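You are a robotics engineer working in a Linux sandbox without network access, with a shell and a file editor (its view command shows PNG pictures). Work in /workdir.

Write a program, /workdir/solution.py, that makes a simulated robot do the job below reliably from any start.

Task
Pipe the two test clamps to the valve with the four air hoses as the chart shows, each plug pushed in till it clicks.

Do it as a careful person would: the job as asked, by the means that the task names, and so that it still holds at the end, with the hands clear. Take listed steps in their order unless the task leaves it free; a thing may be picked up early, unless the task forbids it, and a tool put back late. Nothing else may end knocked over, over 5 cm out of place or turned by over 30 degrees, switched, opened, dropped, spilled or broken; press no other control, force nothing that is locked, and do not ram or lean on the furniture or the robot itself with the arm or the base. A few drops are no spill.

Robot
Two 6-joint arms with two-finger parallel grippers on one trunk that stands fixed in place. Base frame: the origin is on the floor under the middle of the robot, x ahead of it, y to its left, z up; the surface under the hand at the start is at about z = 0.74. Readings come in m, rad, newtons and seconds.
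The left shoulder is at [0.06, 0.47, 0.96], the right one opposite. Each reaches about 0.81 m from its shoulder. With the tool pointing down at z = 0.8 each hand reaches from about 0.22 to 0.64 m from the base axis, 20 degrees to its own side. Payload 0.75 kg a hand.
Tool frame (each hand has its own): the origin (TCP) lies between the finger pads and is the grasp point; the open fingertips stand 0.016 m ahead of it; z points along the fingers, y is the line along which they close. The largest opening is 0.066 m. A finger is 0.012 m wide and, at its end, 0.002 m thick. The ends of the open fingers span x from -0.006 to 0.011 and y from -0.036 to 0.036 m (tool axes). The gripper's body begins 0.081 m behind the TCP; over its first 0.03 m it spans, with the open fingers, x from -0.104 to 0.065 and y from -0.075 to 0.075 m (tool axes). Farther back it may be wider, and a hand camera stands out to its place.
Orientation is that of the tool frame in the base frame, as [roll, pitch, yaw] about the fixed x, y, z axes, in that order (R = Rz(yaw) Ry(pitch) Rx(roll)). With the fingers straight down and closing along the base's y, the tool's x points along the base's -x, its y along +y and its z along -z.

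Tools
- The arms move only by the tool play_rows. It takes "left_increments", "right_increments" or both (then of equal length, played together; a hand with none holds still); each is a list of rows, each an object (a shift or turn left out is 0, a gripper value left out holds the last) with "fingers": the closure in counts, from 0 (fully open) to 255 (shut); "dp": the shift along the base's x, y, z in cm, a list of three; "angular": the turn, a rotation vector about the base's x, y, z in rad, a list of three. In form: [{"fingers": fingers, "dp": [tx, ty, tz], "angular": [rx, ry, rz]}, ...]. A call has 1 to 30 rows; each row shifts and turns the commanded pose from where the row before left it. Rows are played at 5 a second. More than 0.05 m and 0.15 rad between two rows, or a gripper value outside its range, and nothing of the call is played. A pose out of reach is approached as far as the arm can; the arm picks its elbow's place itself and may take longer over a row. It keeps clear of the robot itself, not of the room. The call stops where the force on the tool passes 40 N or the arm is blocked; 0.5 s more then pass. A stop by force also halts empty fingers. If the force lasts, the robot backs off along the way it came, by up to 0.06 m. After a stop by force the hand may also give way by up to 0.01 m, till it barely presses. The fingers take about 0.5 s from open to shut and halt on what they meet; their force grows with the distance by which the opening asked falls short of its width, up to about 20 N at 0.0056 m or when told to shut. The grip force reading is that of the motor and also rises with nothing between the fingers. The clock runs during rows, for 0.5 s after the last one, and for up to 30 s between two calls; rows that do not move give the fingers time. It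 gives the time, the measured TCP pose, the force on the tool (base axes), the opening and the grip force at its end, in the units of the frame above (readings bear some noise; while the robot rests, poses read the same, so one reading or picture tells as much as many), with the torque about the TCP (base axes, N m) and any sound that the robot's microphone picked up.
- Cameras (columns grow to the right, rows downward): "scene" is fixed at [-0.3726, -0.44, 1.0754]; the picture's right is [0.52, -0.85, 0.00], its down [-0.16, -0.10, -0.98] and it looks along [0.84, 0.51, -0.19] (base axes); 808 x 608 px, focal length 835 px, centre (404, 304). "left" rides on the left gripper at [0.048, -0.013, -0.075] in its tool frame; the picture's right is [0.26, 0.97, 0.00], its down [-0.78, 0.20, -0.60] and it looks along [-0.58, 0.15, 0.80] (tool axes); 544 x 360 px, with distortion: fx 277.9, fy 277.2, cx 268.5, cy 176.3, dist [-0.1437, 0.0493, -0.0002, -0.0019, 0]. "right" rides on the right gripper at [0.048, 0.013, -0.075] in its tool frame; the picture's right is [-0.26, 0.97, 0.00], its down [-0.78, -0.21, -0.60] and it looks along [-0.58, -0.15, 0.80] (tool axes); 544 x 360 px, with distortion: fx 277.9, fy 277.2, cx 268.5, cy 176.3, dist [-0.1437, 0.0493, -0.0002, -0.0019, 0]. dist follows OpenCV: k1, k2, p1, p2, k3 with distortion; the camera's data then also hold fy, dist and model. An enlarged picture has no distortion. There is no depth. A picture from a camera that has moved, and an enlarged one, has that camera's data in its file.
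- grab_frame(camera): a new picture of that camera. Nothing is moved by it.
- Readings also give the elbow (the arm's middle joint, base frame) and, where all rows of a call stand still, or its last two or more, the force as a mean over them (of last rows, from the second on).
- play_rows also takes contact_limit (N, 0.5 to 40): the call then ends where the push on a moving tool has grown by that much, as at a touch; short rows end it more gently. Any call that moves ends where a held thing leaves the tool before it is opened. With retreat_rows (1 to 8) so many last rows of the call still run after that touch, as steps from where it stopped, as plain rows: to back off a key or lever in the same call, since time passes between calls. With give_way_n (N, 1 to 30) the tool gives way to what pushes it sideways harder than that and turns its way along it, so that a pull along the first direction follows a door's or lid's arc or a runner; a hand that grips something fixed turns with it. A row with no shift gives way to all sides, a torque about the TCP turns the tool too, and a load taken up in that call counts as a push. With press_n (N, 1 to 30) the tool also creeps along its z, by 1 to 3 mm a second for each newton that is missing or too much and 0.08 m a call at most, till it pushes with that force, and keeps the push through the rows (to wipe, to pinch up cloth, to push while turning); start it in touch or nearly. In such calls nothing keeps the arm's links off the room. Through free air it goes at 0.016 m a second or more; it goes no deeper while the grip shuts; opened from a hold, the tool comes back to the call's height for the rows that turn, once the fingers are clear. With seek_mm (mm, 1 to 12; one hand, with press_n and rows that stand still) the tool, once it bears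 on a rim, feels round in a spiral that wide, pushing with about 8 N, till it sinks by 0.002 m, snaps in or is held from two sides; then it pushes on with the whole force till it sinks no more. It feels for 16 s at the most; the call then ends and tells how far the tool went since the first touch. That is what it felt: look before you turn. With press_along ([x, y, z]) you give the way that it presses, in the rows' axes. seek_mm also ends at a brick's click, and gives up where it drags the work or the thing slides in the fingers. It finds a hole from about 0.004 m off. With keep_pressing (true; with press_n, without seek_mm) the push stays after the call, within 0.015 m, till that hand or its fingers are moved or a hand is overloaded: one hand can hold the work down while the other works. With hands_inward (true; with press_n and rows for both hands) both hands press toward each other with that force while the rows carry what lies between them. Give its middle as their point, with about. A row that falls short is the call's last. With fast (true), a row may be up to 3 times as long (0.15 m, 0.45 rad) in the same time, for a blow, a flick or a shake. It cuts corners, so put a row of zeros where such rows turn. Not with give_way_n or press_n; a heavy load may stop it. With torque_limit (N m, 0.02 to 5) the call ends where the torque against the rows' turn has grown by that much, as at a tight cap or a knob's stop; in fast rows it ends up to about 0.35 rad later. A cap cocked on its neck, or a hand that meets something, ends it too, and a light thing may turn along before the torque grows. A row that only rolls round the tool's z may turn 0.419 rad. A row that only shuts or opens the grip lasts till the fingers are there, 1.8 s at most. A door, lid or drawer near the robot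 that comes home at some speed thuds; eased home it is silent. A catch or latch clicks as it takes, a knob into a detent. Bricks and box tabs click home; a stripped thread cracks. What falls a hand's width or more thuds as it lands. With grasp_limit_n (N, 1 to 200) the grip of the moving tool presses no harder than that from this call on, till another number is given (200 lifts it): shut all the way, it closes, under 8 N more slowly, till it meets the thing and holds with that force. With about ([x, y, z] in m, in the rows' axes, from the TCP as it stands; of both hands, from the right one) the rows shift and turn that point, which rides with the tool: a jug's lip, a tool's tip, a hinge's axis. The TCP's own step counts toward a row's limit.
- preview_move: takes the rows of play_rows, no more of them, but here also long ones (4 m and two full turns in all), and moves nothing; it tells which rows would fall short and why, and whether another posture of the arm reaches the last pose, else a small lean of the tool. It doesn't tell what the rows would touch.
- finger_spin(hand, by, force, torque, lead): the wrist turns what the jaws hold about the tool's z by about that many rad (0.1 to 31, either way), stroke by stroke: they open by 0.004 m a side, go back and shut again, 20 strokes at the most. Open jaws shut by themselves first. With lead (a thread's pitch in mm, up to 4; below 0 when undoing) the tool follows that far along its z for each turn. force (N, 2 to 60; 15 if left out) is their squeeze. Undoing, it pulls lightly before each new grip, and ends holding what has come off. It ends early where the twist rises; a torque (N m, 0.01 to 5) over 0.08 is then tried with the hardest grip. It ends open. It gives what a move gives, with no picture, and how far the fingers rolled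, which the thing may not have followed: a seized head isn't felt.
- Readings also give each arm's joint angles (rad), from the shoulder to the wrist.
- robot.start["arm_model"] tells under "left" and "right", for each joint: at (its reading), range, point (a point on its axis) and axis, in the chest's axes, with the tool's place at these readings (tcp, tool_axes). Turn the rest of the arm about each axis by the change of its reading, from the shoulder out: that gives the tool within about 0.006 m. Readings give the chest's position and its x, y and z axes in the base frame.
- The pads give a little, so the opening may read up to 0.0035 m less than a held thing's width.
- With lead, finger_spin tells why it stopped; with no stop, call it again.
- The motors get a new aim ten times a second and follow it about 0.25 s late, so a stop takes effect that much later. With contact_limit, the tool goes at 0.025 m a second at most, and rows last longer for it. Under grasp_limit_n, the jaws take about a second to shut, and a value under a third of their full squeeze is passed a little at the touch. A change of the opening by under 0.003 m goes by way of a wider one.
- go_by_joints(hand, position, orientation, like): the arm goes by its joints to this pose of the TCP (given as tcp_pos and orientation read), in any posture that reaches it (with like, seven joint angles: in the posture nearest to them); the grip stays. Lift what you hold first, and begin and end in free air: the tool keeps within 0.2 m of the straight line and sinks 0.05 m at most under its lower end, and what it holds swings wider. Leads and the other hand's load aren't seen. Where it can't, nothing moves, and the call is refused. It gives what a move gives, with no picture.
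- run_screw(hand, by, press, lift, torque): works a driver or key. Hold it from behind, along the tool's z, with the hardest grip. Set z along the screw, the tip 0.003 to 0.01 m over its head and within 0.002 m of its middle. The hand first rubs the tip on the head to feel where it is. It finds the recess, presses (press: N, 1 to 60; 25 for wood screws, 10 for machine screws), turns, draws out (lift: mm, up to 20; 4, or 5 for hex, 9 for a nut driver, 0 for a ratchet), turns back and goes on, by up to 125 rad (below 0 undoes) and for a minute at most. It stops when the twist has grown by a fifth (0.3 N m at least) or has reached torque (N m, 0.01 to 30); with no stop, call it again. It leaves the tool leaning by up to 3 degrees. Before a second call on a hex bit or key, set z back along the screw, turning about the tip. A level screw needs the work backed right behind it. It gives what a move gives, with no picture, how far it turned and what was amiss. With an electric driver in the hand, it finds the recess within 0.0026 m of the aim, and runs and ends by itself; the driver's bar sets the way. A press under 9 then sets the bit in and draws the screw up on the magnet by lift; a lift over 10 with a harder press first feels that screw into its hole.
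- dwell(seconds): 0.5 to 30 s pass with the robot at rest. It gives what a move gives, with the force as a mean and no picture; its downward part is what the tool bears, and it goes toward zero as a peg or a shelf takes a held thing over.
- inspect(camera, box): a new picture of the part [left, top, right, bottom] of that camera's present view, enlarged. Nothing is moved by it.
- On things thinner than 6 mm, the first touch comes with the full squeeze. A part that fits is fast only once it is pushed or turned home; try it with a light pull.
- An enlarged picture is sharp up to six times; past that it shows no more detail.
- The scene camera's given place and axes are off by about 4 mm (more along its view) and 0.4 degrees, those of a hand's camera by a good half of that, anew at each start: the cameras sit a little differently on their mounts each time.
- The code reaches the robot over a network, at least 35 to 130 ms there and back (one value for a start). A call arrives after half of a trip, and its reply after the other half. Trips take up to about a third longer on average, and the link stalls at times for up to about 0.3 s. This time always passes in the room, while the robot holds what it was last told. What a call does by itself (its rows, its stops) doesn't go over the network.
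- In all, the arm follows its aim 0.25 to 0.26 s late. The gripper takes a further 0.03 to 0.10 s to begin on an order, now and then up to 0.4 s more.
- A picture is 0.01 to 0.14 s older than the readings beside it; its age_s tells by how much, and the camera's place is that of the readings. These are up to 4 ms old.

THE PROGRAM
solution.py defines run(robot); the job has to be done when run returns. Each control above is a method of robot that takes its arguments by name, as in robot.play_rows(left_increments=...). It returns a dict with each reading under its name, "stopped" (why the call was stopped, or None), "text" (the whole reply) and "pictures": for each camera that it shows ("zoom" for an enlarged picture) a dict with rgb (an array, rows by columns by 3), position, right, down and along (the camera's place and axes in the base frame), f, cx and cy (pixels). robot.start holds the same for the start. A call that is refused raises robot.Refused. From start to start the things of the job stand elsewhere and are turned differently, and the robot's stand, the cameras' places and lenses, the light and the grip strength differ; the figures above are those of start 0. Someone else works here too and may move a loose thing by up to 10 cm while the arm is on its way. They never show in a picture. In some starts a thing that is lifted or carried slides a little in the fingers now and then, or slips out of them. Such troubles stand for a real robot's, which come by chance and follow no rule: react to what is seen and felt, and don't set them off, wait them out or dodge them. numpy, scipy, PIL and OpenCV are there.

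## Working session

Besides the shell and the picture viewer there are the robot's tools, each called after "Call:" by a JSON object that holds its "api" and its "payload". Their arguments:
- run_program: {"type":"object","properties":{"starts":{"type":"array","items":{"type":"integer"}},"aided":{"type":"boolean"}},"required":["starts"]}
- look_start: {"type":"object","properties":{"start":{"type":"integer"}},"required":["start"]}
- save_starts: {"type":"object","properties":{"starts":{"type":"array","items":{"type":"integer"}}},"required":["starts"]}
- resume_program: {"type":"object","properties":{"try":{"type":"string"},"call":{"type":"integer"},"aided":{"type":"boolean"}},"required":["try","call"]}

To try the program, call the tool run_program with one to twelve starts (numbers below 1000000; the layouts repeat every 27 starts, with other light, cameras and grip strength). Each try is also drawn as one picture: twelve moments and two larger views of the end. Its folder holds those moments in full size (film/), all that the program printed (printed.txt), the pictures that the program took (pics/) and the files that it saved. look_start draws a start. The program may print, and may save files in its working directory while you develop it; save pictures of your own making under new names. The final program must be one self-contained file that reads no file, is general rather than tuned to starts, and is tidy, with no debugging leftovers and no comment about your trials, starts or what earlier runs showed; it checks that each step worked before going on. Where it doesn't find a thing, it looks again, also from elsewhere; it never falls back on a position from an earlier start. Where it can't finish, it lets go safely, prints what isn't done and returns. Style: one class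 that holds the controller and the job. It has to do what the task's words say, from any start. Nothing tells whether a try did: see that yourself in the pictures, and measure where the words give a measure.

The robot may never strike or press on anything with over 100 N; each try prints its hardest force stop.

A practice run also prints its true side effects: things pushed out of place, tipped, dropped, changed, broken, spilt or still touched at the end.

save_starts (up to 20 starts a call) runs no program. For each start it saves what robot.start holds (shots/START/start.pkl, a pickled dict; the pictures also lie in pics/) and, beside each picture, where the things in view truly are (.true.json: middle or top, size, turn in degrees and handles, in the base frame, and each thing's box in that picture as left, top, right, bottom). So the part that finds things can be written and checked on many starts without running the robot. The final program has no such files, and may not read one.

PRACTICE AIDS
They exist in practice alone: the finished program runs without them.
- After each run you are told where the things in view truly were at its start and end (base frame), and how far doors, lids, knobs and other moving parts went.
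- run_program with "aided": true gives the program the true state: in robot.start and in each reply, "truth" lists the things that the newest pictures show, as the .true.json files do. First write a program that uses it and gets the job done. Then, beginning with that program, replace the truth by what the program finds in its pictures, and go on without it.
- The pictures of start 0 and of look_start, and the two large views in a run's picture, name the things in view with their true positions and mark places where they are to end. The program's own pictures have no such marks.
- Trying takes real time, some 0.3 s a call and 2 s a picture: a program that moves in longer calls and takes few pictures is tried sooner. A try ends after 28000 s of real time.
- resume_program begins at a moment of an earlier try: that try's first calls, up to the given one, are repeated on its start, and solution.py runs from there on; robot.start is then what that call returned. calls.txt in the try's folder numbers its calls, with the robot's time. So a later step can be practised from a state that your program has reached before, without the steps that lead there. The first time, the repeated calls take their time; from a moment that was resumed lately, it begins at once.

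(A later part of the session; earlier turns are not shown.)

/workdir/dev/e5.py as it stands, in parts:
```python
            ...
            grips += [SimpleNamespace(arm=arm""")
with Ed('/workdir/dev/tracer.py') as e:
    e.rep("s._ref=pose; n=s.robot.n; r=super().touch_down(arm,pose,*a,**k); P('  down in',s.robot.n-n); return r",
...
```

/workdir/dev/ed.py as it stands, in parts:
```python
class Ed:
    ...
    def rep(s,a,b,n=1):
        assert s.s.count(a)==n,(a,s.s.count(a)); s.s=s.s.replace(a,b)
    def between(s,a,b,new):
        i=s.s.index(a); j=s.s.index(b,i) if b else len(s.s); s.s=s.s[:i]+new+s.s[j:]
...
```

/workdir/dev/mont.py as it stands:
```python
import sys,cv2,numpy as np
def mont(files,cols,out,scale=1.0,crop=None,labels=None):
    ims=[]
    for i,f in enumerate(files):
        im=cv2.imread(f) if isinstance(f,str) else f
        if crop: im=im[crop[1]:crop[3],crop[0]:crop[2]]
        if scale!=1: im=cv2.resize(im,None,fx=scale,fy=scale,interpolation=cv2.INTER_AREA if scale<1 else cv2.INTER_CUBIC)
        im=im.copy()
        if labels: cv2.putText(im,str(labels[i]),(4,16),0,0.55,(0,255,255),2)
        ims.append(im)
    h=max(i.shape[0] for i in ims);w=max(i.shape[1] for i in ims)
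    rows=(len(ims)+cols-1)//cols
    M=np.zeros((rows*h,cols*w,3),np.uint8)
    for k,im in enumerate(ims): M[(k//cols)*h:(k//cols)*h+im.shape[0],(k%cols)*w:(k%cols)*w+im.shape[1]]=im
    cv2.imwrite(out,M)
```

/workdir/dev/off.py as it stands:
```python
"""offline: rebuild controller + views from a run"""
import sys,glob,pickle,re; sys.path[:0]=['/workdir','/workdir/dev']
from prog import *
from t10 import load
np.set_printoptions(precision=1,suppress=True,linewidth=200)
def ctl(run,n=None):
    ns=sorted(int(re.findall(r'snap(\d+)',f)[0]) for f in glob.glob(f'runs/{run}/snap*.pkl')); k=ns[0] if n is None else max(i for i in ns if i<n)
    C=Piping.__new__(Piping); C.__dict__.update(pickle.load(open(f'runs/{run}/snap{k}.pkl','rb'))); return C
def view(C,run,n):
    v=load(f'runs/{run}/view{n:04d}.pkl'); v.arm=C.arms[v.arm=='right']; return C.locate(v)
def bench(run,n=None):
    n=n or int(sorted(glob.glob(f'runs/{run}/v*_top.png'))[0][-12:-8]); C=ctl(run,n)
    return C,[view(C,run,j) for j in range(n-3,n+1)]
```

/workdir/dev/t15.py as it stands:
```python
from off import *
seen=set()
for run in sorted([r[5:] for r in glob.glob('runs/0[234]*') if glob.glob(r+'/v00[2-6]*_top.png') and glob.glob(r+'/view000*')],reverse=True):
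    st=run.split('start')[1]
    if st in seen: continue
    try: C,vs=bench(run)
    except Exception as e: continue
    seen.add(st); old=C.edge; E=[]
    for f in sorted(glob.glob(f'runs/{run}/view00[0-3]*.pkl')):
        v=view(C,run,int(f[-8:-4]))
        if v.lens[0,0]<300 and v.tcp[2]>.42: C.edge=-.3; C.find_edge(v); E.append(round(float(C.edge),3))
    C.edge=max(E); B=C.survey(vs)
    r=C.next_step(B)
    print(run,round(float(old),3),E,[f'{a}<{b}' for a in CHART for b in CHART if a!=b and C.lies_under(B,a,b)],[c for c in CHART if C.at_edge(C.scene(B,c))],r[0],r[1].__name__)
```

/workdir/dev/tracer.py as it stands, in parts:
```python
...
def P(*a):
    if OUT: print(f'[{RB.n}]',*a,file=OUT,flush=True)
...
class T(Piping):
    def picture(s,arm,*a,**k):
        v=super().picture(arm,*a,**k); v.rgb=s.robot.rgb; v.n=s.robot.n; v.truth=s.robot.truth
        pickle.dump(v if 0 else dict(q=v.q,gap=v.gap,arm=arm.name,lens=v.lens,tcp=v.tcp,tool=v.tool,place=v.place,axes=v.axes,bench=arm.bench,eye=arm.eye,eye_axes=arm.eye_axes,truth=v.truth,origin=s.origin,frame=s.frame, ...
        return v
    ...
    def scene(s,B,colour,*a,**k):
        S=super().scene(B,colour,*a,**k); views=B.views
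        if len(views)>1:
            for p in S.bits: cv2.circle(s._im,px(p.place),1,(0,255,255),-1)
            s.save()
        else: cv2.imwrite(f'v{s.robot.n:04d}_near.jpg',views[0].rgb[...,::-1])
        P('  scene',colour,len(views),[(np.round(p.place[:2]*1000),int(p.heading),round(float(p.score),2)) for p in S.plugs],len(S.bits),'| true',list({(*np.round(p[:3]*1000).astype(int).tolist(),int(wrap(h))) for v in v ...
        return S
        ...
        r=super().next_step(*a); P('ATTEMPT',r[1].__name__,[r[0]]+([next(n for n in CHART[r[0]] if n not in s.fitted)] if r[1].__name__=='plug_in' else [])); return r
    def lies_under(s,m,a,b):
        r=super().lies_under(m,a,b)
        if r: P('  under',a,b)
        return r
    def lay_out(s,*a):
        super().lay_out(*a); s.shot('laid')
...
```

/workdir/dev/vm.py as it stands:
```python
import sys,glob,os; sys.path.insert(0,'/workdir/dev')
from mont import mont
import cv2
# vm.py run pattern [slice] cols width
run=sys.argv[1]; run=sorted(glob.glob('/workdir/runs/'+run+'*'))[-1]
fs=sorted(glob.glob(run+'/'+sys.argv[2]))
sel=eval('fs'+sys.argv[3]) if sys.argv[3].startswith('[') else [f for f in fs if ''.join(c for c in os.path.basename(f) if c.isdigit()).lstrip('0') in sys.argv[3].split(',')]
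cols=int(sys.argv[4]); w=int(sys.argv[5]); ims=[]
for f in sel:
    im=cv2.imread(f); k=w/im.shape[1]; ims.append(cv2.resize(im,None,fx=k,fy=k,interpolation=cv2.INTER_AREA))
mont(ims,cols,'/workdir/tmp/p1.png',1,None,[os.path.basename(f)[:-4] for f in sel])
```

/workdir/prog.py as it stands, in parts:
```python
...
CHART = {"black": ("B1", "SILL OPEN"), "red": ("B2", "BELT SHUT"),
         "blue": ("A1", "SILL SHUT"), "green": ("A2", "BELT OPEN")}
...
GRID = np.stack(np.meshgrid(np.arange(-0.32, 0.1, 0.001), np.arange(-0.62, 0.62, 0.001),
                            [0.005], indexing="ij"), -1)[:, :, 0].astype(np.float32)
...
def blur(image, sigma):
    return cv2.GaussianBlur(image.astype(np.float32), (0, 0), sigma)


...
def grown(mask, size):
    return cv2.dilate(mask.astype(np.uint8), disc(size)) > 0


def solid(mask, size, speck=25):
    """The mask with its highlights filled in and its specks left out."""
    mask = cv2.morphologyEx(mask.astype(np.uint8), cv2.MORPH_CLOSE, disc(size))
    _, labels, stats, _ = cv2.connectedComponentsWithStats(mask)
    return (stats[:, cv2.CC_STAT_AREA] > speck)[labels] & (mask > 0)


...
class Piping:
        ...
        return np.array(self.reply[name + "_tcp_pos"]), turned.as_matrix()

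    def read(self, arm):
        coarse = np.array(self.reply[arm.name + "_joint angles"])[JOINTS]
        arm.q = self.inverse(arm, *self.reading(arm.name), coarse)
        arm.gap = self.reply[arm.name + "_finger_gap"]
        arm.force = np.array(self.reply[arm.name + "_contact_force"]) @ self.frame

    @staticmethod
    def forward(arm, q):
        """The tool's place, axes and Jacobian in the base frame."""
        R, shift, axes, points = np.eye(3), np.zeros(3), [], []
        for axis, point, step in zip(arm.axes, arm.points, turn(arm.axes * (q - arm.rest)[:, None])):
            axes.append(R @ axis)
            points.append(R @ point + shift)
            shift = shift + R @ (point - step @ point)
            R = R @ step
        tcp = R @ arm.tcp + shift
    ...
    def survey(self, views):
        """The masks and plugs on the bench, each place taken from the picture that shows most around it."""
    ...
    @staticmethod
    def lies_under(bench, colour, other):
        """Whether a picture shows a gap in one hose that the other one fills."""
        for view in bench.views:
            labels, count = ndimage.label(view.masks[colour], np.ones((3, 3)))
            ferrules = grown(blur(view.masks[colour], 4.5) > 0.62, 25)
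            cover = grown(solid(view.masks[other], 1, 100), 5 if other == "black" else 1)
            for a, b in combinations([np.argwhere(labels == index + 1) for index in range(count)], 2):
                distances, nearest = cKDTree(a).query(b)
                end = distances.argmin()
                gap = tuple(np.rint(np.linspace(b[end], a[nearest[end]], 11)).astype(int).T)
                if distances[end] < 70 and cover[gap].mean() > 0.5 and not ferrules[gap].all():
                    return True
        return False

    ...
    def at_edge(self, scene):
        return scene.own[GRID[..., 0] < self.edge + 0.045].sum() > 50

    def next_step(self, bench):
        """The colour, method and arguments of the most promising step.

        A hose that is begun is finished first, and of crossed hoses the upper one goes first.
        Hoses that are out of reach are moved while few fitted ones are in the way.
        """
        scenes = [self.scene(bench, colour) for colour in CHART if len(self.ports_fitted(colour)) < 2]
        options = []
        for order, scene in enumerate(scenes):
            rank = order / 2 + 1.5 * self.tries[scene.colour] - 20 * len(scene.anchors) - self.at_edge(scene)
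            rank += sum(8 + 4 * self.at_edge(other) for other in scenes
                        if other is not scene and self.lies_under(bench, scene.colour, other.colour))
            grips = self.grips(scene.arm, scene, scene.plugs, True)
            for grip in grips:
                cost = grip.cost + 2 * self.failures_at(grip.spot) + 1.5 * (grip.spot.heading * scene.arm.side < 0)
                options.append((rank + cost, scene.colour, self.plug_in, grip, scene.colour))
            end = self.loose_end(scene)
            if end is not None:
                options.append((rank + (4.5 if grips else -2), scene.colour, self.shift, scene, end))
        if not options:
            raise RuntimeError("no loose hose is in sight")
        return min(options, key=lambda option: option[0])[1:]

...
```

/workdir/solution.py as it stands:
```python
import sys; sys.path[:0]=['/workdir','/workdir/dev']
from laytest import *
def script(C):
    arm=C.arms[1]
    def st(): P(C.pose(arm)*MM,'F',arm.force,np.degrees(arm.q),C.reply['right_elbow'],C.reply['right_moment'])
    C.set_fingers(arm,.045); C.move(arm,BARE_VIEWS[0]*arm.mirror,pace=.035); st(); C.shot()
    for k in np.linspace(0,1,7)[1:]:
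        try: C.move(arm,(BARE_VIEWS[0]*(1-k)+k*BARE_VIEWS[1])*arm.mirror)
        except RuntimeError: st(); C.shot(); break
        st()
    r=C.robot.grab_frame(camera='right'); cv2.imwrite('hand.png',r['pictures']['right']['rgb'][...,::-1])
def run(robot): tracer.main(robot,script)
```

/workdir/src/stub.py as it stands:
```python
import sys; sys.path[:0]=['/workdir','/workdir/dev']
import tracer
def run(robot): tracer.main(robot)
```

```bash
cd /workdir && cat dev/t14.py; python3 dev/t15.py; cat dev/sm.py; grep -h "down in" runs/049*/out.txt | head
```

```text
import sys,glob,pickle,re; sys.path[:0]=['/workdir','/workdir/dev']
from prog import *
from t10 import load
from mont import mont
def top(run,k=2000,x=(-.26,.0),y=(-.33,.33)):
    n=int(sorted(glob.glob(f'runs/{run}/v*_top.png'))[0][-12:-8]); out=[]
    G=np.stack(np.meshgrid(np.arange(x[1],x[0],-1/k),np.arange(y[1],y[0],-1/k),[.006],indexing='ij'),-1)[:,:,0]
    im=np.zeros(G.shape,np.uint8); best=np.full(G.shape[:2],-1e9)
    for j in range(n-3,n+1):
        v=load(f'runs/{run}/view{j:04d}.pkl'); px=project(v,G).astype(np.float32)
        a=cv2.remap(v.rgb[...,::-1].copy(),px,None,cv2.INTER_CUBIC); ok=cv2.remap(np.ones(v.light.shape,np.float32),px,None,cv2.INTER_LINEAR)>.99
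        ok&=((G-v.place)@v.tool)[...,0]/((G-v.place)@v.tool)[...,2]*(FINGERTIP-v.eye[2])+v.eye[0]>.013
        m=cv2.distanceTransform(ok.astype(np.uint8),cv2.DIST_L2,3)
        w=m>best; im[w]=a[w]; best[w]=m[w]
    return im
if __name__=='__main__': mont([top(r) for r in sys.argv[1:]],1,'tmp/p1.png',1)
048_start17 -0.254 [-0.255, -0.253] [] ['red'] black shift
048_start15 -0.248 [-0.255, -0.247] ['black<red', 'black<green', 'blue<black'] ['red'] red plug_in
048_start12 -0.209 [-0.246, -0.253] ['black<blue', 'blue<green', 'green<black'] ['red'] red shift
048_start11 -0.253 [-0.254, -0.251] [] ['red', 'green'] black shift
048_start1 -0.252 [-0.254, -0.254] [] [] green shift
035_start9 -0.252 [-0.25, -0.251] ['green<blue'] ['red'] red plug_in
035_start7 -0.245 [-0.244, -0.255] ['black<blue', 'black<green'] ['red'] red plug_in
035_start6 -0.254 [-0.252, -0.252] ['blue<black'] ['red'] red plug_in
035_start5 -0.245 [-0.25, -0.247] ['black<blue', 'red<black', 'green<black'] ['black', 'green'] blue shift
035_start2 -0.25 [-0.253, -0.248] [] ['red'] red plug_in
030_start8 -0.25 [-0.247, -0.255] [] ['red'] black shift
030_start4 -0.249 [-0.249, -0.247] [] [] black shift
030_start3 -0.247 [-0.246, -0.257] [] ['red'] red plug_in
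025_start0 -0.255 [-0.252, -0.258] ['black<green', 'green<blue'] ['red'] red plug_in
import sys,glob,re
# one-line story per run
for run in sorted(glob.glob('/workdir/runs/'+sys.argv[1]+'*'),key=lambda r:int(r.split('start')[-1])):
    o=[]; last=''
    for l in open(run+'/out.txt'):
        m=re.match(r'\[(\d+)\]',l); n=m.group(1) if m else ''
        m=re.search(r"ATTEMPT (\w+) \[(.*)\]",l)
        if m: a=m.group(2).replace("'",'').split(', '); o.append(f"{n}:"+('~'+a[0] if m.group(1)=='shift' else a[-1].replace(' ','')))
        m=re.match(r"\[\d+\]       \[ *(\S+).*F \[ *(\S+)",l)
        if m: last=m.groups()
        if 'HEARD' in l: o.append('(%d,%d)'%tuple(round(float(x)) for x in last) if 'snap' in l and 0 else '' if 'snap' in l else '<'+l.split('heard:')[-1].strip()+'>')
        if 'pushed' in l: o.append(('' if 'True' in l else 'FAIL')+'(%d,%d)'%tuple(round(float(x)) for x in last))
        if 'RECOVER' in l: o.append('!'+l.split('Error')[-1].strip()[6:70])
        if 'HANGS' in l: o.append('HANGS')
        if 'BEHIND' in l: o.append('BEHIND')
        if 'close NONE' in l: o.append('?')
        if 'END' in l: o.append(l.split(']')[-1].strip())
        if 'Error' in l and 'RECOVER' not in l: o.append(l.strip()[:100])
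    print(run.split('/')[-1],' '.join(x for x in o if x))
```

```bash
cd /workdir && python3 dev/t14.py 035_start5 035_start6
```

```text
(no output)
```

View /workdir/tmp/p1.png

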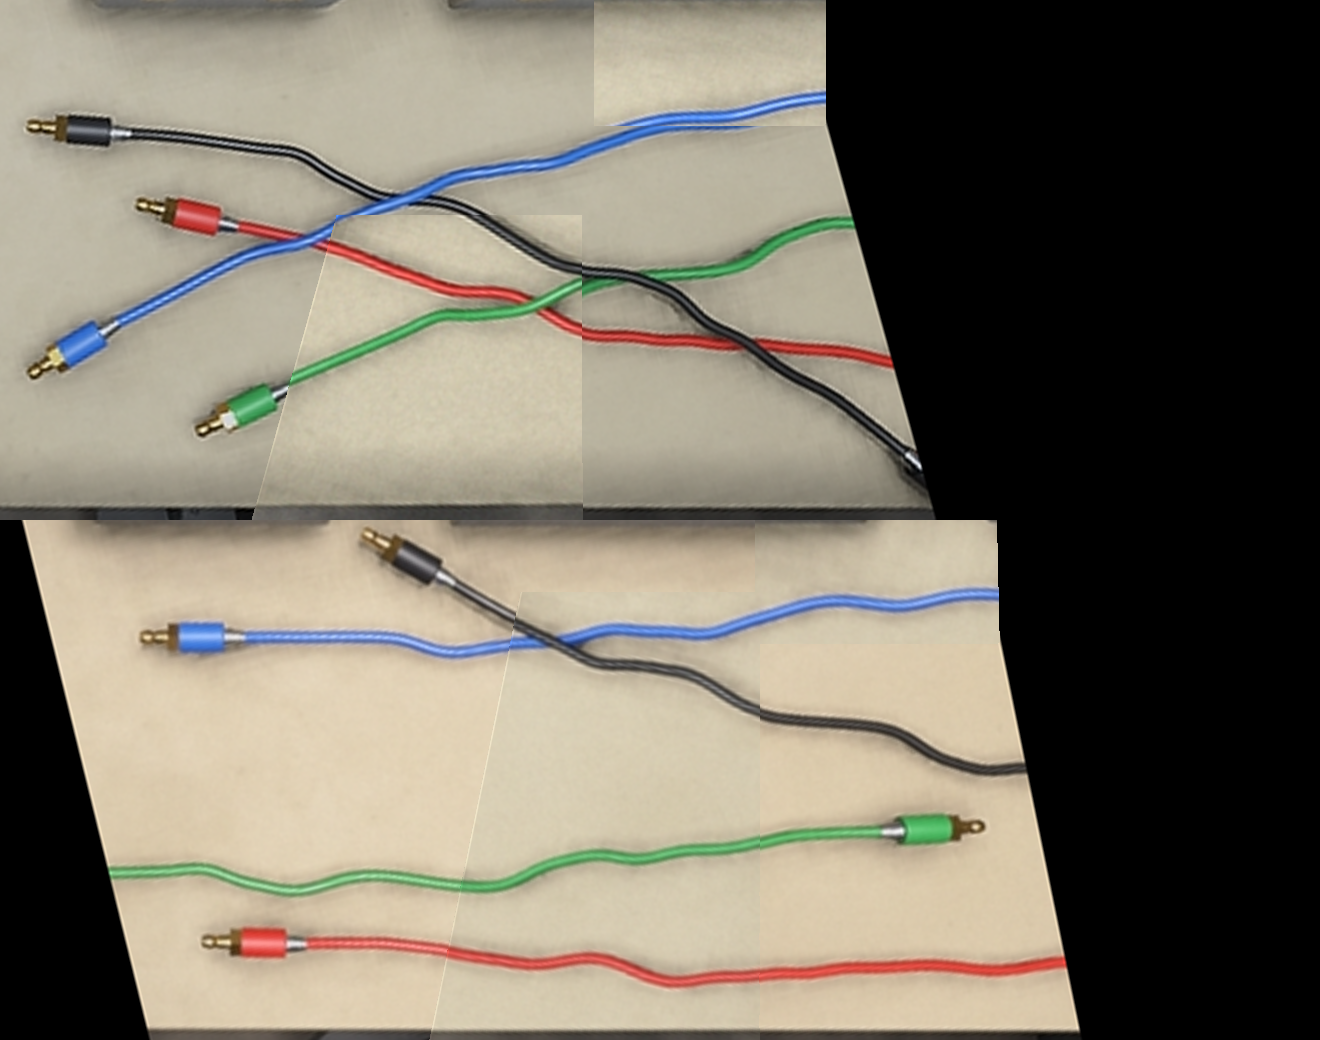

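```bash
cd /workdir && cat > dev/t16.py <<'EOF'
from off import *
from mont import mont
BG={'blue':(255,80,0),'black':(0,0,0),'green':(0,170,0),'red':(0,0,255),'brass':(0,200,255)}
run=sys.argv[1]
C,vs=bench(run); B=C.survey(vs); ims=[]
for i,v in enumerate(B.views):
    im=np.full(GRID.shape,150,np.uint8); im[v.seen]=255
    for n in v.masks: im[v.masks[n]]=BG[n]
    ims.append(cv2.resize(im[::-1,::-1][100:360,300:940].copy(),None,fx=1,fy=1,interpolation=0))
    for colour in CHART:
        labels,count=ndimage.label(v.masks[colour],np.ones((3,3)))
        for a,b in combinations([np.argwhere(labels==k+1) for k in range(count)],2):
            d,n=cKDTree(a).query(b); e=d.argmin()
            gap=tuple(np.rint(np.linspace(b[e],a[n[e]],11)).astype(int).T)
            if d[e]<70: print(i,colour,round(d[e],1),GRID[tuple(b[e])][:2]*1000,{o:round(float(v.masks[o][gap].mean()),2) for o in CHART if o!=colour})
mont(ims,2,'tmp/p1.png',1)
EOF
python3 dev/t16.py 035_start5
```

```text
0 black 2.2 [-172.  -45.] {'red': 0.0, 'blue': 0.0, 'green': 0.0}
0 black 19.6 [-97. 137.] {'red': 0.0, 'blue': 0.73, 'green': 0.0}
0 red 5.1 [-172.  -42.] {'black': 0.09, 'blue': 0.0, 'green': 0.0}
0 red 9.2 [-152.   62.] {'black': 0.0, 'blue': 0.0, 'green': 0.45}
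0 red 27.9 [-117.  182.] {'black': 0.0, 'blue': 0.27, 'green': 0.0}
0 blue 12.0 [-113.  155.] {'black': 0.0, 'red': 0.0, 'green': 0.0}
0 green 29.5 [-183.  155.] {'black': 0.0, 'red': 0.0, 'blue': 0.0}
0 green 6.7 [-137.   11.] {'black': 0.64, 'red': 0.0, 'blue': 0.0}
2 black 43.3 [-195.  -77.] {'red': 0.0, 'blue': 0.0, 'green': 0.0}
2 black 18.0 [-94. 144.] {'red': 0.0, 'blue': 0.82, 'green': 0.0}
2 red 22.0 [-173.  -77.] {'black': 0.0, 'blue': 0.0, 'green': 0.0}
2 red 63.0 [-172.  -36.] {'black': 0.0, 'blue': 0.0, 'green': 0.0}
2 red 4.5 [-171.  -36.] {'black': 0.36, 'blue': 0.0, 'green': 0.0}
2 red 9.2 [-149.   66.] {'black': 0.0, 'blue': 0.0, 'green': 0.45}
2 green 6.3 [-136.   18.] {'black': 0.45, 'red': 0.0, 'blue': 0.0}
2 green 9.0 [-109.  -85.] {'black': 0.0, 'red': 0.0, 'blue': 0.0}
```

View /workdir/tmp/p1.png

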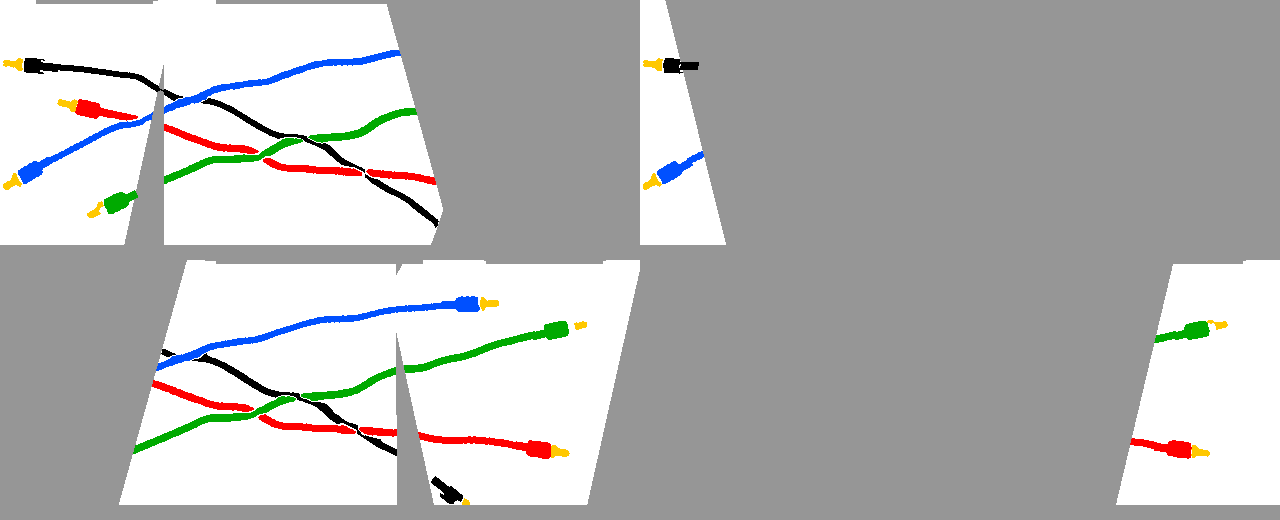

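```bash
cd /workdir/dev && cat > e7.py <<'EOF'
from ed import Ed
with Ed() as e:
    e.rep('5 if other == "black" else 1)','5 if other == "black" else 3)')
    e.rep('if distances[end] < 70 and cover[gap].mean() > 0.5 and not ferrules[gap].all():',
          'if distances[end] < 70 and cover[gap].mean() > max(view.seen[gap].mean() / 2, 0.3) and not ferrules[gap].all():')
EOF
cat ed.py; python3 e7.py; cd ..; python3 dev/t15.py
```

```text
class Ed:
    def __init__(s,f='/workdir/prog.py'): s.f=f; s.s=open(f).read()
    def rep(s,a,b,n=1):
        assert s.s.count(a)==n,(a,s.s.count(a)); s.s=s.s.replace(a,b)
    def between(s,a,b,new):
        i=s.s.index(a); j=s.s.index(b,i) if b else len(s.s); s.s=s.s[:i]+new+s.s[j:]
    def __enter__(s): return s
    def __exit__(s,t,*a):
        if t is None: open(s.f,'w').write(s.s)
048_start17 -0.254 [-0.255, -0.253] [] ['red'] black shift
048_start15 -0.248 [-0.255, -0.247] ['black<red', 'black<blue', 'black<green', 'blue<black'] ['red'] red plug_in
048_start12 -0.209 [-0.246, -0.253] ['black<blue', 'blue<green', 'green<black'] ['red'] red shift
048_start11 -0.253 [-0.254, -0.251] [] ['red', 'green'] black shift
048_start1 -0.252 [-0.254, -0.254] [] [] green shift
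035_start9 -0.252 [-0.25, -0.251] ['green<blue'] ['red'] red plug_in
035_start7 -0.245 [-0.244, -0.255] ['black<blue', 'black<green'] ['red'] red plug_in
035_start6 -0.254 [-0.252, -0.252] ['blue<black'] ['red'] red plug_in
035_start5 -0.245 [-0.25, -0.247] ['black<blue', 'red<black', 'red<blue', 'red<green', 'green<black'] ['black', 'green'] blue shift
035_start2 -0.25 [-0.253, -0.248] [] ['red'] red plug_in
030_start8 -0.25 [-0.247, -0.255] [] ['red'] black shift
030_start4 -0.249 [-0.249, -0.247] [] [] black shift
030_start3 -0.247 [-0.246, -0.257] [] ['red'] red plug_in
025_start0 -0.255 [-0.252, -0.258] ['black<green', 'green<blue'] ['red'] red plug_in
```

```bash
cd /workdir && python3 dev/t16.py 048_start15; cp tmp/p1.png tmp/p2.png; python3 dev/t14.py 048_start15
```

```text
0 black 17.9 [-141. -188.] {'red': 0.73, 'blue': 0.0, 'green': 0.0}
0 black 18.9 [-79. -26.] {'red': 0.0, 'blue': 0.0, 'green': 0.82}
0 black 33.1 [-73. -13.] {'red': 0.0, 'blue': 0.18, 'green': 0.45}
0 black 65.1 [ -65. -179.] {'red': 0.0, 'blue': 0.0, 'green': 0.0}
0 black 4.5 [-74. -12.] {'red': 0.0, 'blue': 0.0, 'green': 0.0}
0 red 32.0 [-208.   39.] {'black': 0.0, 'blue': 0.0, 'green': 0.0}
0 blue 2.0 [-85.  39.] {'black': 0.0, 'red': 0.0, 'green': 0.0}
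0 blue 10.0 [-77. 261.] {'black': 0.64, 'red': 0.0, 'green': 0.0}
0 blue 56.7 [-75. -15.] {'black': 0.0, 'red': 0.0, 'green': 0.0}
0 blue 3.2 [-75. -15.] {'black': 0.0, 'red': 0.0, 'green': 0.0}
0 blue 9.1 [ -62. -181.] {'black': 0.64, 'red': 0.0, 'green': 0.0}
0 green 7.0 [-102.   38.] {'black': 0.0, 'red': 0.0, 'blue': 0.0}
2 black 23.8 [-130. -176.] {'red': 0.27, 'blue': 0.0, 'green': 0.0}
2 black 30.5 [-69.  -7.] {'red': 0.0, 'blue': 0.0, 'green': 0.55}
2 red 12.6 [-132. -188.] {'black': 0.0, 'blue': 0.0, 'green': 0.0}
2 blue 5.1 [-69. -10.] {'black': 0.0, 'red': 0.0, 'green': 0.0}
```

View /workdir/tmp/p1.png

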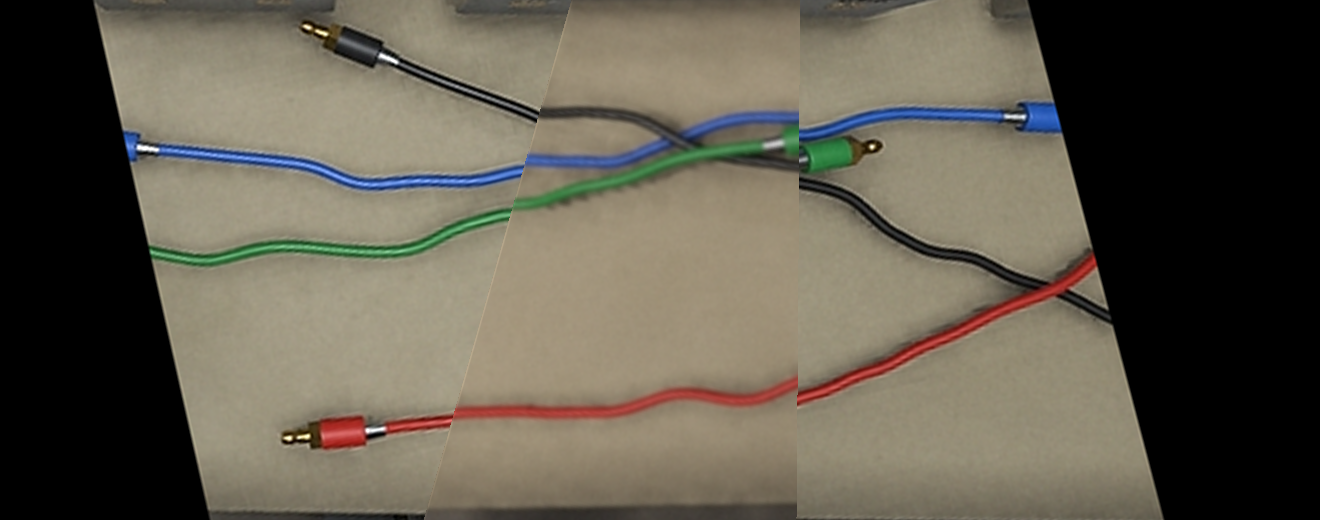

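```bash
cd /workdir/dev && cat > e7.py <<'EOF'
from ed import Ed
with Ed() as e:
    e.between('    def lies_under(bench, colour, other):','    @staticmethod\n    def loose_end','''    def lying_over(bench, colour):
        """The other hoses that fill a gap in this one in some picture."""
        upper = set()
        for view in bench.views:
            labels, count = ndimage.label(view.masks[colour], np.ones((3, 3)))
            ferrules = grown(blur(view.masks[colour], 4.5) > 0.62, 25)
            covers = {other: grown(solid(view.masks[other], 1, 100), 5 if other == "black" else 3)
                      for other in CHART if other != colour}
            for a, b in combinations([np.argwhere(labels == index + 1) for index in range(count)], 2):
                distances, nearest = cKDTree(a).query(b)
                end = distances.argmin()
                gap = tuple(np.rint(np.linspace(b[end], a[nearest[end]], 11)).astype(int).T)
                share, other = max((cover[gap].mean(), other) for other, cover in covers.items())
                if distances[end] < 70 and share > max(view.seen[gap].mean() / 2, 0.3) and not ferrules[gap].all():
                    upper.add(other)
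        return upper

''')
    e.rep('''            rank += sum(8 + 4 * self.at_edge(other) for other in scenes
                        if other is not scene and self.lies_under(bench, scene.colour, other.colour))
''','''            upper = self.lying_over(bench, scene.colour)
            rank += sum(8 + 4 * self.at_edge(other) for other in scenes if other.colour in upper)
''')
with Ed('/workdir/dev/tracer.py') as e:
    e.between('    def lies_under(s','    def lay_out','''    def lying_over(s,m,a):
        r=super().lying_over(m,a)
        if r: P('  under',a,r)
        return r
''')
with Ed('/workdir/dev/t15.py') as e:
    e.rep("for b in CHART if a!=b and C.lies_under(B,a,b)","for b in C.lying_over(B,a)")
EOF
python3 e7.py; cd ..; python3 dev/t15.py; cp src/stub.py solution.py
```

```text
048_start17 -0.254 [-0.255, -0.253] [] ['red'] black shift
048_start15 -0.248 [-0.255, -0.247] ['black<blue', 'black<red', 'black<green', 'blue<black'] ['red'] red plug_in
048_start12 -0.209 [-0.246, -0.253] ['black<blue', 'blue<green', 'green<black'] ['red'] red shift
048_start11 -0.253 [-0.254, -0.251] [] ['red', 'green'] black shift
048_start1 -0.252 [-0.254, -0.254] [] [] green shift
035_start9 -0.252 [-0.25, -0.251] ['green<blue'] ['red'] red plug_in
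035_start7 -0.245 [-0.244, -0.255] ['black<blue', 'black<green'] ['red'] red plug_in
035_start6 -0.254 [-0.252, -0.252] ['blue<black'] ['red'] red plug_in
035_start5 -0.245 [-0.25, -0.247] ['black<blue', 'red<blue', 'red<black', 'red<green', 'green<black'] ['black', 'green'] blue shift
035_start2 -0.25 [-0.253, -0.248] [] ['red'] red plug_in
030_start8 -0.25 [-0.247, -0.255] [] ['red'] black shift
030_start4 -0.249 [-0.249, -0.247] [] [] black shift
030_start3 -0.247 [-0.246, -0.257] [] ['red'] red plug_in
025_start0 -0.255 [-0.252, -0.258] ['black<green', 'green<blue'] ['red'] red plug_in
```

Call:
{"api": "run_program", "payload": {"starts": [5,15,17,13,14,18], "aided": true}}

```text
start 5: the program ran to its end; ended at 706 s after 577 calls; force stops 0; side effects: none; picture: runs/050_start5/film.png
truly, at the start (base frame, m): blue air hose middle [0.345, 0.034, 0.746]; blue hose plug middle [0.261, 0.256, 0.747], turned 31.0 degrees; blue hose plug middle [0.389, -0.199, 0.747], turned -179.0 degrees; black air hose middle [0.307, 0.026, 0.746]; black hose plug middle [0.371, 0.253, 0.747], turned -4.0 degrees; green air hose middle [0.302, -0.056, 0.745]; green hose plug middle [0.364, -0.287, 0.747], turned -169.0 degrees; red air hose middle [0.276, -0.033, 0.743]; red hose plug middle [0.328, 0.199, 0.747], turned -13.0 degrees; red hose plug middle [0.243, -0.269, 0.747], turned 171.0 degrees
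truly, at the end (base frame, m): blue air hose middle [0.301, 0.123, 0.76]; blue hose plug middle [0.421, 0.035, 0.78], turned -90.0 degrees; blue hose plug middle [0.421, 0.215, 0.78], turned -91.0 degrees; black air hose middle [0.3, 0.071, 0.763]; black hose plug middle [0.421, -0.015, 0.78], turned -90.0 degrees; black hose plug middle [0.421, 0.155, 0.78], turned -90.0 degrees; green air hose middle [0.306, -0.179, 0.76]; green hose plug middle [0.421, -0.295, 0.78], turned -90.0 degrees; green hose plug middle [0.421, -0.065, 0.78], turned -90.0 degrees; red air hose middle [0.298, -0.176, 0.765]; red hose plug middle [0.421, -0.235, 0.78], turned 91.0 degrees; red hose plug middle [0.421, -0.115, 0.78], turned 90.0 degrees
All eight plugs have clicked in.
fitted 8

start 15: the program ran to its end; ended at 874 s after 641 calls; force stops 0; side effects: none; picture: runs/050_start15/film.png
truly, at the start (base frame, m): blue air hose middle [0.363, 0.104, 0.743]; blue hose plug middle [0.365, 0.34, 0.747], turned -6.0 degrees; blue hose plug middle [0.383, -0.133, 0.747], turned 179.0 degrees; black air hose middle [0.341, -0.007, 0.747]; black hose plug middle [0.417, 0.219, 0.747], turned 159.0 degrees; black hose plug middle [0.262, -0.232, 0.749], turned -17.0 degrees; green air hose middle [0.325, 0.211, 0.747]; green hose plug middle [0.309, 0.448, 0.747], turned 3.0 degrees; green hose plug middle [0.364, -0.023, 0.748], turned -174.0 degrees; red air hose middle [0.26, -0.007, 0.746]; red hose plug middle [0.221, 0.225, 0.747], turned 6.0 degrees; red hose plug middle [0.357, -0.221, 0.748], turned -148.0 degrees
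truly, at the end (base frame, m): blue air hose middle [0.3, 0.224, 0.762]; blue hose plug middle [0.421, 0.135, 0.779], turned -90.0 degrees; blue hose plug middle [0.421, 0.315, 0.78], turned -89.0 degrees; black air hose middle [0.301, 0.171, 0.76]; black hose plug middle [0.421, 0.255, 0.78], turned -90.0 degrees; black hose plug middle [0.421, 0.085, 0.78], turned -92.0 degrees; green air hose middle [0.306, -0.08, 0.768]; green hose plug middle [0.421, -0.195, 0.78], turned 89.0 degrees; green hose plug middle [0.421, 0.035, 0.78], turned 90.0 degrees; red air hose middle [0.298, -0.076, 0.759]; red hose plug middle [0.421, -0.135, 0.78], turned -89.0 degrees; red hose plug middle [0.421, -0.015, 0.78], turned -91.0 degrees
Setback: the black plug does not click into B1.
All eight plugs have clicked in.
fitted 8

start 17: the program ran to its end; ended at 679 s after 549 calls; force stops 0; side effects: rig black b on the floor; rig black a is still touched; picture: runs/050_start17/film.png
truly, at the start (base frame, m): blue air hose middle [0.487, 0.109, 0.743]; blue hose plug middle [0.538, 0.342, 0.747], turned -12.0 degrees; blue hose plug middle [0.447, -0.126, 0.747], turned 169.0 degrees; black air hose middle [0.503, -0.138, 0.743]; black hose plug middle [0.517, 0.1, 0.747], turned -2.0 degrees; black hose plug middle [0.501, -0.376, 0.747], turned 178.0 degrees; green air hose middle [0.367, 0.114, 0.743]; green hose plug middle [0.383, 0.352, 0.747], turned -2.0 degrees; green hose plug middle [0.363, -0.124, 0.747], turned 178.0 degrees; red air hose middle [0.309, 0.008, 0.743]; red hose plug middle [0.31, 0.246, 0.747], turned 1.0 degrees; red hose plug middle [0.318, -0.23, 0.747], turned -179.0 degrees
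truly, at the end (base frame, m): blue air hose middle [0.401, 0.175, 0.76]; blue hose plug middle [0.52, 0.085, 0.78], turned -90.0 degrees; blue hose plug middle [0.521, 0.265, 0.779], turned -90.0 degrees; black air hose middle [0.222, 0.098, 0.079]; black hose plug middle [0.011, 0.092, 0.148], turned 80.0 degrees; green air hose middle [0.405, -0.13, 0.766]; green hose plug middle [0.521, -0.245, 0.78], turned -90.0 degrees; green hose plug middle [0.521, -0.015, 0.78], turned -89.0 degrees; red air hose middle [0.398, -0.126, 0.76]; red hose plug middle [0.521, -0.185, 0.78], turned -89.0 degrees; red hose plug middle [0.521, -0.065, 0.78], turned -90.0 degrees
Setback: no loose hose is in sight.
Setback: the black hose offers no hold.
Setback: no hold on the black hose where it was seen.
Setback: no loose hose is in sight.
Setback: no loose hose is in sight.
Traceback (most recent call last):
  File "/workdir/dev/tracer.py", line 147, in main
    script(C) if script else C.work()
                             ~~~~~~^^
  File "/workdir/prog.py", line 1114, in work
    self.pipe()
    ~~~~~~~~~^^
  File "/workdir/prog.py", line 1108, in pipe
    self.recover()
    ~~~~~~~~~~~~^^
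  File "/workdir/dev/tracer.py", line 126, in recover
    if s._setbacks>=CAP: raise SystemError('cap')
                         ^^^^^^^^^^^^^^^^^^^^^^^^
SystemError: cap

start 13: the program ran to its end; ended at 627 s after 529 calls; force stops 0; side effects: none; picture: runs/050_start13/film.png
truly, at the start (base frame, m): blue air hose middle [0.399, 0.115, 0.743]; blue hose plug middle [0.43, 0.349, 0.747], turned -9.0 degrees; blue hose plug middle [0.416, -0.12, 0.747], turned -169.0 degrees; black air hose middle [0.338, 0.044, 0.743]; black hose plug middle [0.336, 0.282, 0.747], turned 2.0 degrees; black hose plug middle [0.351, -0.194, 0.747], turned -178.0 degrees; green air hose middle [0.275, 0.132, 0.743]; green hose plug middle [0.271, 0.37, 0.747], turned 2.0 degrees; green hose plug middle [0.29, -0.105, 0.747], turned -178.0 degrees; red air hose middle [0.264, -0.046, 0.743]; red hose plug middle [0.225, 0.189, 0.747], turned 11.0 degrees; red hose plug middle [0.312, -0.279, 0.747], turned -170.0 degrees
truly, at the end (base frame, m): blue air hose middle [0.301, 0.174, 0.76]; blue hose plug middle [0.421, 0.085, 0.78], turned -89.0 degrees; blue hose plug middle [0.421, 0.265, 0.78], turned -90.0 degrees; black air hose middle [0.3, 0.121, 0.762]; black hose plug middle [0.421, 0.035, 0.779], turned -90.0 degrees; black hose plug middle [0.421, 0.205, 0.78], turned -90.0 degrees; green air hose middle [0.306, -0.129, 0.765]; green hose plug middle [0.421, -0.245, 0.78], turned -90.0 degrees; green hose plug middle [0.421, -0.015, 0.779], turned -89.0 degrees; red air hose middle [0.299, -0.131, 0.759]; red hose plug middle [0.421, -0.185, 0.78], turned -90.0 degrees; red hose plug middle [0.421, -0.065, 0.78], turned -90.0 degrees
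All eight plugs have clicked in.
fitted 8

start 14: the program ran to its end; ended at 905 s after 614 calls; force stops 0; side effects: none; picture: runs/050_start14/film.png
truly, at the start (base frame, m): blue air hose middle [0.416, 0.146, 0.743]; blue hose plug middle [0.43, 0.384, 0.747], turned -3.0 degrees; blue hose plug middle [0.412, -0.092, 0.747], turned 175.0 degrees; black air hose middle [0.365, 0.091, 0.745]; black hose plug middle [0.321, 0.324, 0.748], turned 20.0 degrees; black hose plug middle [0.378, -0.147, 0.747], turned 177.0 degrees; green air hose middle [0.332, 0.166, 0.743]; green hose plug middle [0.336, 0.404, 0.747], turned 0.0 degrees; green hose plug middle [0.34, -0.072, 0.747], turned -180.0 degrees; red air hose middle [0.289, 0.014, 0.743]; red hose plug middle [0.269, 0.251, 0.747], turned 6.0 degrees; red hose plug middle [0.32, -0.222, 0.747], turned -174.0 degrees
truly, at the end (base frame, m): blue air hose middle [0.351, 0.172, 0.76]; blue hose plug middle [0.471, 0.085, 0.78], turned -90.0 degrees; blue hose plug middle [0.471, 0.265, 0.78], turned -90.0 degrees; black air hose middle [0.35, 0.122, 0.762]; black hose plug middle [0.471, 0.035, 0.78], turned -90.0 degrees; black hose plug middle [0.471, 0.205, 0.78], turned -90.0 degrees; green air hose middle [0.355, -0.129, 0.765]; green hose plug middle [0.471, -0.245, 0.78], turned -90.0 degrees; green hose plug middle [0.471, -0.015, 0.78], turned -89.0 degrees; red air hose middle [0.349, -0.138, 0.759]; red hose plug middle [0.471, -0.185, 0.78], turned -88.0 degrees; red hose plug middle [0.471, -0.065, 0.78], turned -91.0 degrees
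All eight plugs have clicked in.
fitted 8

start 18: the program ran to its end; ended at 661 s after 559 calls; force stops 0; side effects: none; picture: runs/050_start18/film.png
truly, at the start (base frame, m): blue air hose middle [0.418, 0.108, 0.743]; blue hose plug middle [0.415, 0.346, 0.747], turned 2.0 degrees; blue hose plug middle [0.432, -0.13, 0.747], turned -178.0 degrees; black air hose middle [0.457, -0.072, 0.743]; black hose plug middle [0.449, 0.166, 0.747], turned 6.0 degrees; black hose plug middle [0.47, -0.31, 0.747], turned -179.0 degrees; green air hose middle [0.338, 0.197, 0.748]; green hose plug middle [0.342, 0.435, 0.748], turned 168.0 degrees; green hose plug middle [0.38, -0.033, 0.748], turned 41.0 degrees; red air hose middle [0.354, -0.01, 0.746]; red hose plug middle [0.289, 0.218, 0.748], turned 22.0 degrees; red hose plug middle [0.395, -0.244, 0.748], turned -179.0 degrees
truly, at the end (base frame, m): blue air hose middle [0.35, 0.225, 0.763]; blue hose plug middle [0.471, 0.135, 0.78], turned -90.0 degrees; blue hose plug middle [0.471, 0.315, 0.78], turned -90.0 degrees; black air hose middle [0.35, 0.168, 0.76]; black hose plug middle [0.471, 0.085, 0.78], turned -90.0 degrees; black hose plug middle [0.471, 0.255, 0.78], turned -90.0 degrees; green air hose middle [0.356, -0.08, 0.765]; green hose plug middle [0.471, -0.195, 0.78], turned -90.0 degrees; green hose plug middle [0.471, 0.035, 0.78], turned -89.0 degrees; red air hose middle [0.347, -0.075, 0.761]; red hose plug middle [0.471, -0.135, 0.78], turned -89.0 degrees; red hose plug middle [0.471, -0.015, 0.78], turned -92.0 degrees
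All eight plugs have clicked in.
fitted 8
```

```bash
cd /workdir; python3 dev/sm.py 050; grep -h "eyes\|tips share" runs/050*/out.txt; grep -h "down in" runs/050_start15/out.txt runs/050_start17/out.txt | cut -c1-200; python3 dev/vm.py 050_start17 'v*top.png' '[:8]' 2 700
```

```text
050_start5 38:~blue 67:A1 (15,-2) 133:SILLSHUT (15,-2) 185:B1 (13,1) 248:SILLOPEN (14,-1) 298:A2 (15,-5) 361:BELTOPEN FAIL(3,1) (15,0) 434:~red 463:B2 (15,-2) 526:BELTSHUT (16,-2) END fitted 8 t 705.7 real 1016
050_start13 38:~blue 65:B2 (15,-1) 129:BELTSHUT (15,-2) 182:A1 (14,2) 244:SILLSHUT (15,-4) 295:A2 (12,2) 359:BELTOPEN (16,-4) 413:B1 ? (14,0) 477:SILLOPEN (14,-2) END fitted 8 t 627.1 real 868
050_start14 38:B2 HANGS HANGS HANGS HANGS (11,-3) 127:BELTSHUT (14,-2) 180:A1 (17,0) 243:SILLSHUT (16,-1) 299:B1 HANGS HANGS HANGS HANGS (12,-2) 384:SILLOPEN (14,-1) 435:~green 466:A2 HANGS HANGS HANGS HANGS (14,1) 561:BELTOPEN (13,0) END fitted 8 t 904.3 real 1390
050_start15 38:B2 (16,0) 105:BELTSHUT (15,-5) 155:~green 185:~green 215:B1 FAIL(7,-1) BEHIND FAIL(30,-1) !black plug does not click into B1') 288:B1 (14,-2) 353:SILLOPEN (16,-2) 404:A1 (14,-3) 466:SILLSHUT (16,-3) 517:A2 HANGS (13,2) 589:BELTOPEN (15,-2) END fitted 8 t 873.9 real 1271
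050_start17 38:~black 68:~black <thud, thud, thud> 99:~blue 128:B2 (14,0) 191:BELTSHUT (15,-4) 245:~green 275:A2 (16,6) 342:BELTOPEN (15,1) 395:A1 (15,-1) 460:SILLSHUT (14,0) !oose hose is in sight') 519:~black !black hose offers no hold') 525:~black ? ? ? !old on the black hose where it was seen') !oose hose is in sight') !oose hose is in sight') if s._setbacks>=CAP: raise SystemError('cap') SystemError: cap
050_start18 38:~black 66:~blue 94:B1 (15,0) 157:SILLOPEN (16,-2) 209:A1 (16,-3) 271:SILLSHUT (14,0) 324:B2 (14,3) 389:BELTSHUT (14,1) 441:A2 (14,3) 503:BELTOPEN (15,-2) END fitted 8 t 660.6 real 989
[3]   tips share 0.39
[20]   tips share 0.36
[34] eyes [array([ 1. , -0. , -2.2]), array([0. , 1.2, 2.8])]
[3]   tips share 0.37
[20]   tips share 0.39
[34] eyes [array([ 2. ,  0.2, -0.3]), array([ 2.1, -0.2, -1.9])]
[3]   tips share 0.37
[20]   tips share 0.36
[34] eyes [array([-3.6,  2.6,  2.6]), array([1.7, 1.4, 2.8])]
[3]   tips share 0.35
[20]   tips share 0.38
[34] eyes [array([4.3, 0.7, 0.1]), array([0.8, 0.2, 1.3])]
[3]   tips share 0.41
[20]   tips share 0.38
[34] eyes [array([-0.7,  1.2, -2.4]), array([1.5, 1. , 0.5])]
[3]   tips share 0.41
[20]   tips share 0.37
[34] eyes [array([-3.4,  0.7,  2.2]), array([ 0.2, -2.5,  3.5])]
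[53]   down in 10 [(33.2, 2.0), (22.3, 2.4), (15.8, 1.6), (10.8, 2.1), (5.4, 2.5), (4.6, 2.1), (2.0, 2.8), (0.7, 5.8), (0.7, 16.1), (1.3, -3.8)]
[119]   down in 9 [(32.4, 2.9), (23.3, 2.3), (16.6, 2.7), (10.9, 2.5), (7.5, 2.8), (4.9, 2.5), (1.3, 2.8), (0.1, 11.8), (0.4, -3.5)]
[171]   down in 10 [(26.1, -3.1), (27.0, 2.3), (17.4, 1.5), (11.3, 1.9), (6.7, 2.4), (6.0, 1.6), (2.8, 2.3), (3.2, 6.3), (3.2, 12.6), (3.2, -0.1)]
[201]   down in 10 [(35.5, 1.0), (27.9, 1.4), (17.0, 1.7), (11.3, 1.4), (9.3, 3.1), (4.2, 2.1), (2.7, 3.2), (0.0, 6.0), (-0.0, 10.3), (-0.0, 15.7)]
[230]   down in 10 [(31.6, -3.4), (22.5, 2.0), (15.0, 1.3), (10.6, 2.0), (6.1, 1.9), (4.1, 1.6), (2.3, 4.2), (2.2, 8.6), (2.1, 16.6), (3.6, -1.4)]
[303]   down in 10 [(32.3, 1.6), (23.7, 2.9), (16.0, 1.9), (10.1, 3.3), (7.1, 2.6), (4.2, 2.6), (1.0, 3.0), (0.5, 7.0), (-0.1, 14.9), (3.2, -3.4)]
[368]   down in 10 [(32.9, 2.0), (23.0, 2.2), (15.5, 3.0), (11.2, 3.3), (6.2, 2.8), (3.9, 2.2), (1.8, 3.4), (0.2, 9.0), (0.1, 25.5), (3.1, -3.0)]
[418]   down in 9 [(32.0, 2.1), (24.2, 2.1), (17.4, 1.0), (11.4, 1.9), (7.1, 2.3), (4.5, 2.5), (1.3, 1.5), (1.0, 10.7), (4.1, -3.2)]
[480]   down in 9 [(32.2, 2.5), (23.1, 2.5), (16.1, 2.7), (9.8, 2.7), (7.3, 3.4), (4.1, 3.7), (1.5, 3.6), (-0.1, 20.8), (1.9, -4.3)]
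[531]   down in 9 [(32.7, 1.3), (23.9, 1.8), (15.7, 2.3), (11.1, 2.2), (6.2, 1.8), (4.3, 2.5), (1.7, 2.2), (0.7, 13.4), (1.1, -3.2)]
[603]   down in 9 [(32.3, 2.5), (22.3, 1.7), (17.2, 2.0), (11.6, 2.0), (7.2, 2.6), (4.5, 3.0), (1.3, 2.2), (0.5, 9.4), (2.1, -4.0)]
[54]   down in 10 [(33.4, 2.1), (25.4, 1.8), (18.5, 1.4), (12.4, 2.7), (8.1, 2.4), (4.3, 1.9), (1.5, 2.4), (1.3, 3.3), (1.2, 12.2), (1.1, -0.3)]
[85]   down in 9 [(35.5, 1.4), (25.8, 0.5), (18.5, 1.8), (12.0, 2.6), (6.2, 2.8), (5.1, 0.9), (1.5, -3.4), (1.4, 5.2), (2.7, -2.8)]
[115]   down in 11 [(34.3, 1.7), (27.9, 2.2), (18.3, 1.4), (10.9, 2.8), (9.3, 1.7), (5.7, 1.0), (2.6, 2.1), (0.6, 6.5), (0.6, 12.2), (0.5, 21.2), (0.6, -0.1)]
[142]   down in 9 [(32.9, 1.7), (24.2, 1.2), (16.7, 2.5), (10.0, 2.0), (6.9, 0.8), (5.0, 2.6), (2.1, 4.4), (2.1, 12.9), (2.2, -3.4)]
[205]   down in 9 [(32.9, 2.4), (23.8, 2.0), (16.6, 2.5), (10.3, 1.8), (6.7, 2.1), (4.3, 2.0), (3.0, 5.0), (2.7, 16.3), (3.5, -3.6)]
[261]   down in 10 [(36.6, 0.6), (27.9, 1.0), (17.4, 1.8), (11.4, 1.7), (7.9, 1.5), (5.3, 2.8), (0.9, 2.4), (0.0, 5.8), (0.0, 15.4), (1.1, -2.8)]
[290]   down in 10 [(32.4, -0.2), (24.2, 2.3), (16.8, 1.4), (10.5, 1.8), (7.2, 2.0), (3.4, 1.9), (2.0, 3.6), (1.9, 9.3), (1.9, 18.2), (3.1, -2.8)]
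[356]   down in 9 [(32.9, 2.1), (22.9, 2.1), (15.5, 2.0), (9.8, 2.1), (7.5, 1.7), (4.4, 1.9), (2.8, 5.8), (2.7, 13.9), (2.8, -3.4)]
[409]   down in 9 [(32.7, 1.9), (23.3, 2.6), (15.5, 1.4), (11.1, 1.5), (6.7, 1.8), (4.6, 1.9), (1.9, 6.4), (1.8, 12.5), (2.1, -2.9)]
[474]   down in 9 [(32.2, 2.4), (22.4, 2.9), (16.7, 2.4), (10.7, 2.5), (6.3, 2.9), (4.0, 2.4), (1.8, 4.3), (1.6, 11.8), (3.4, -3.5)]
```

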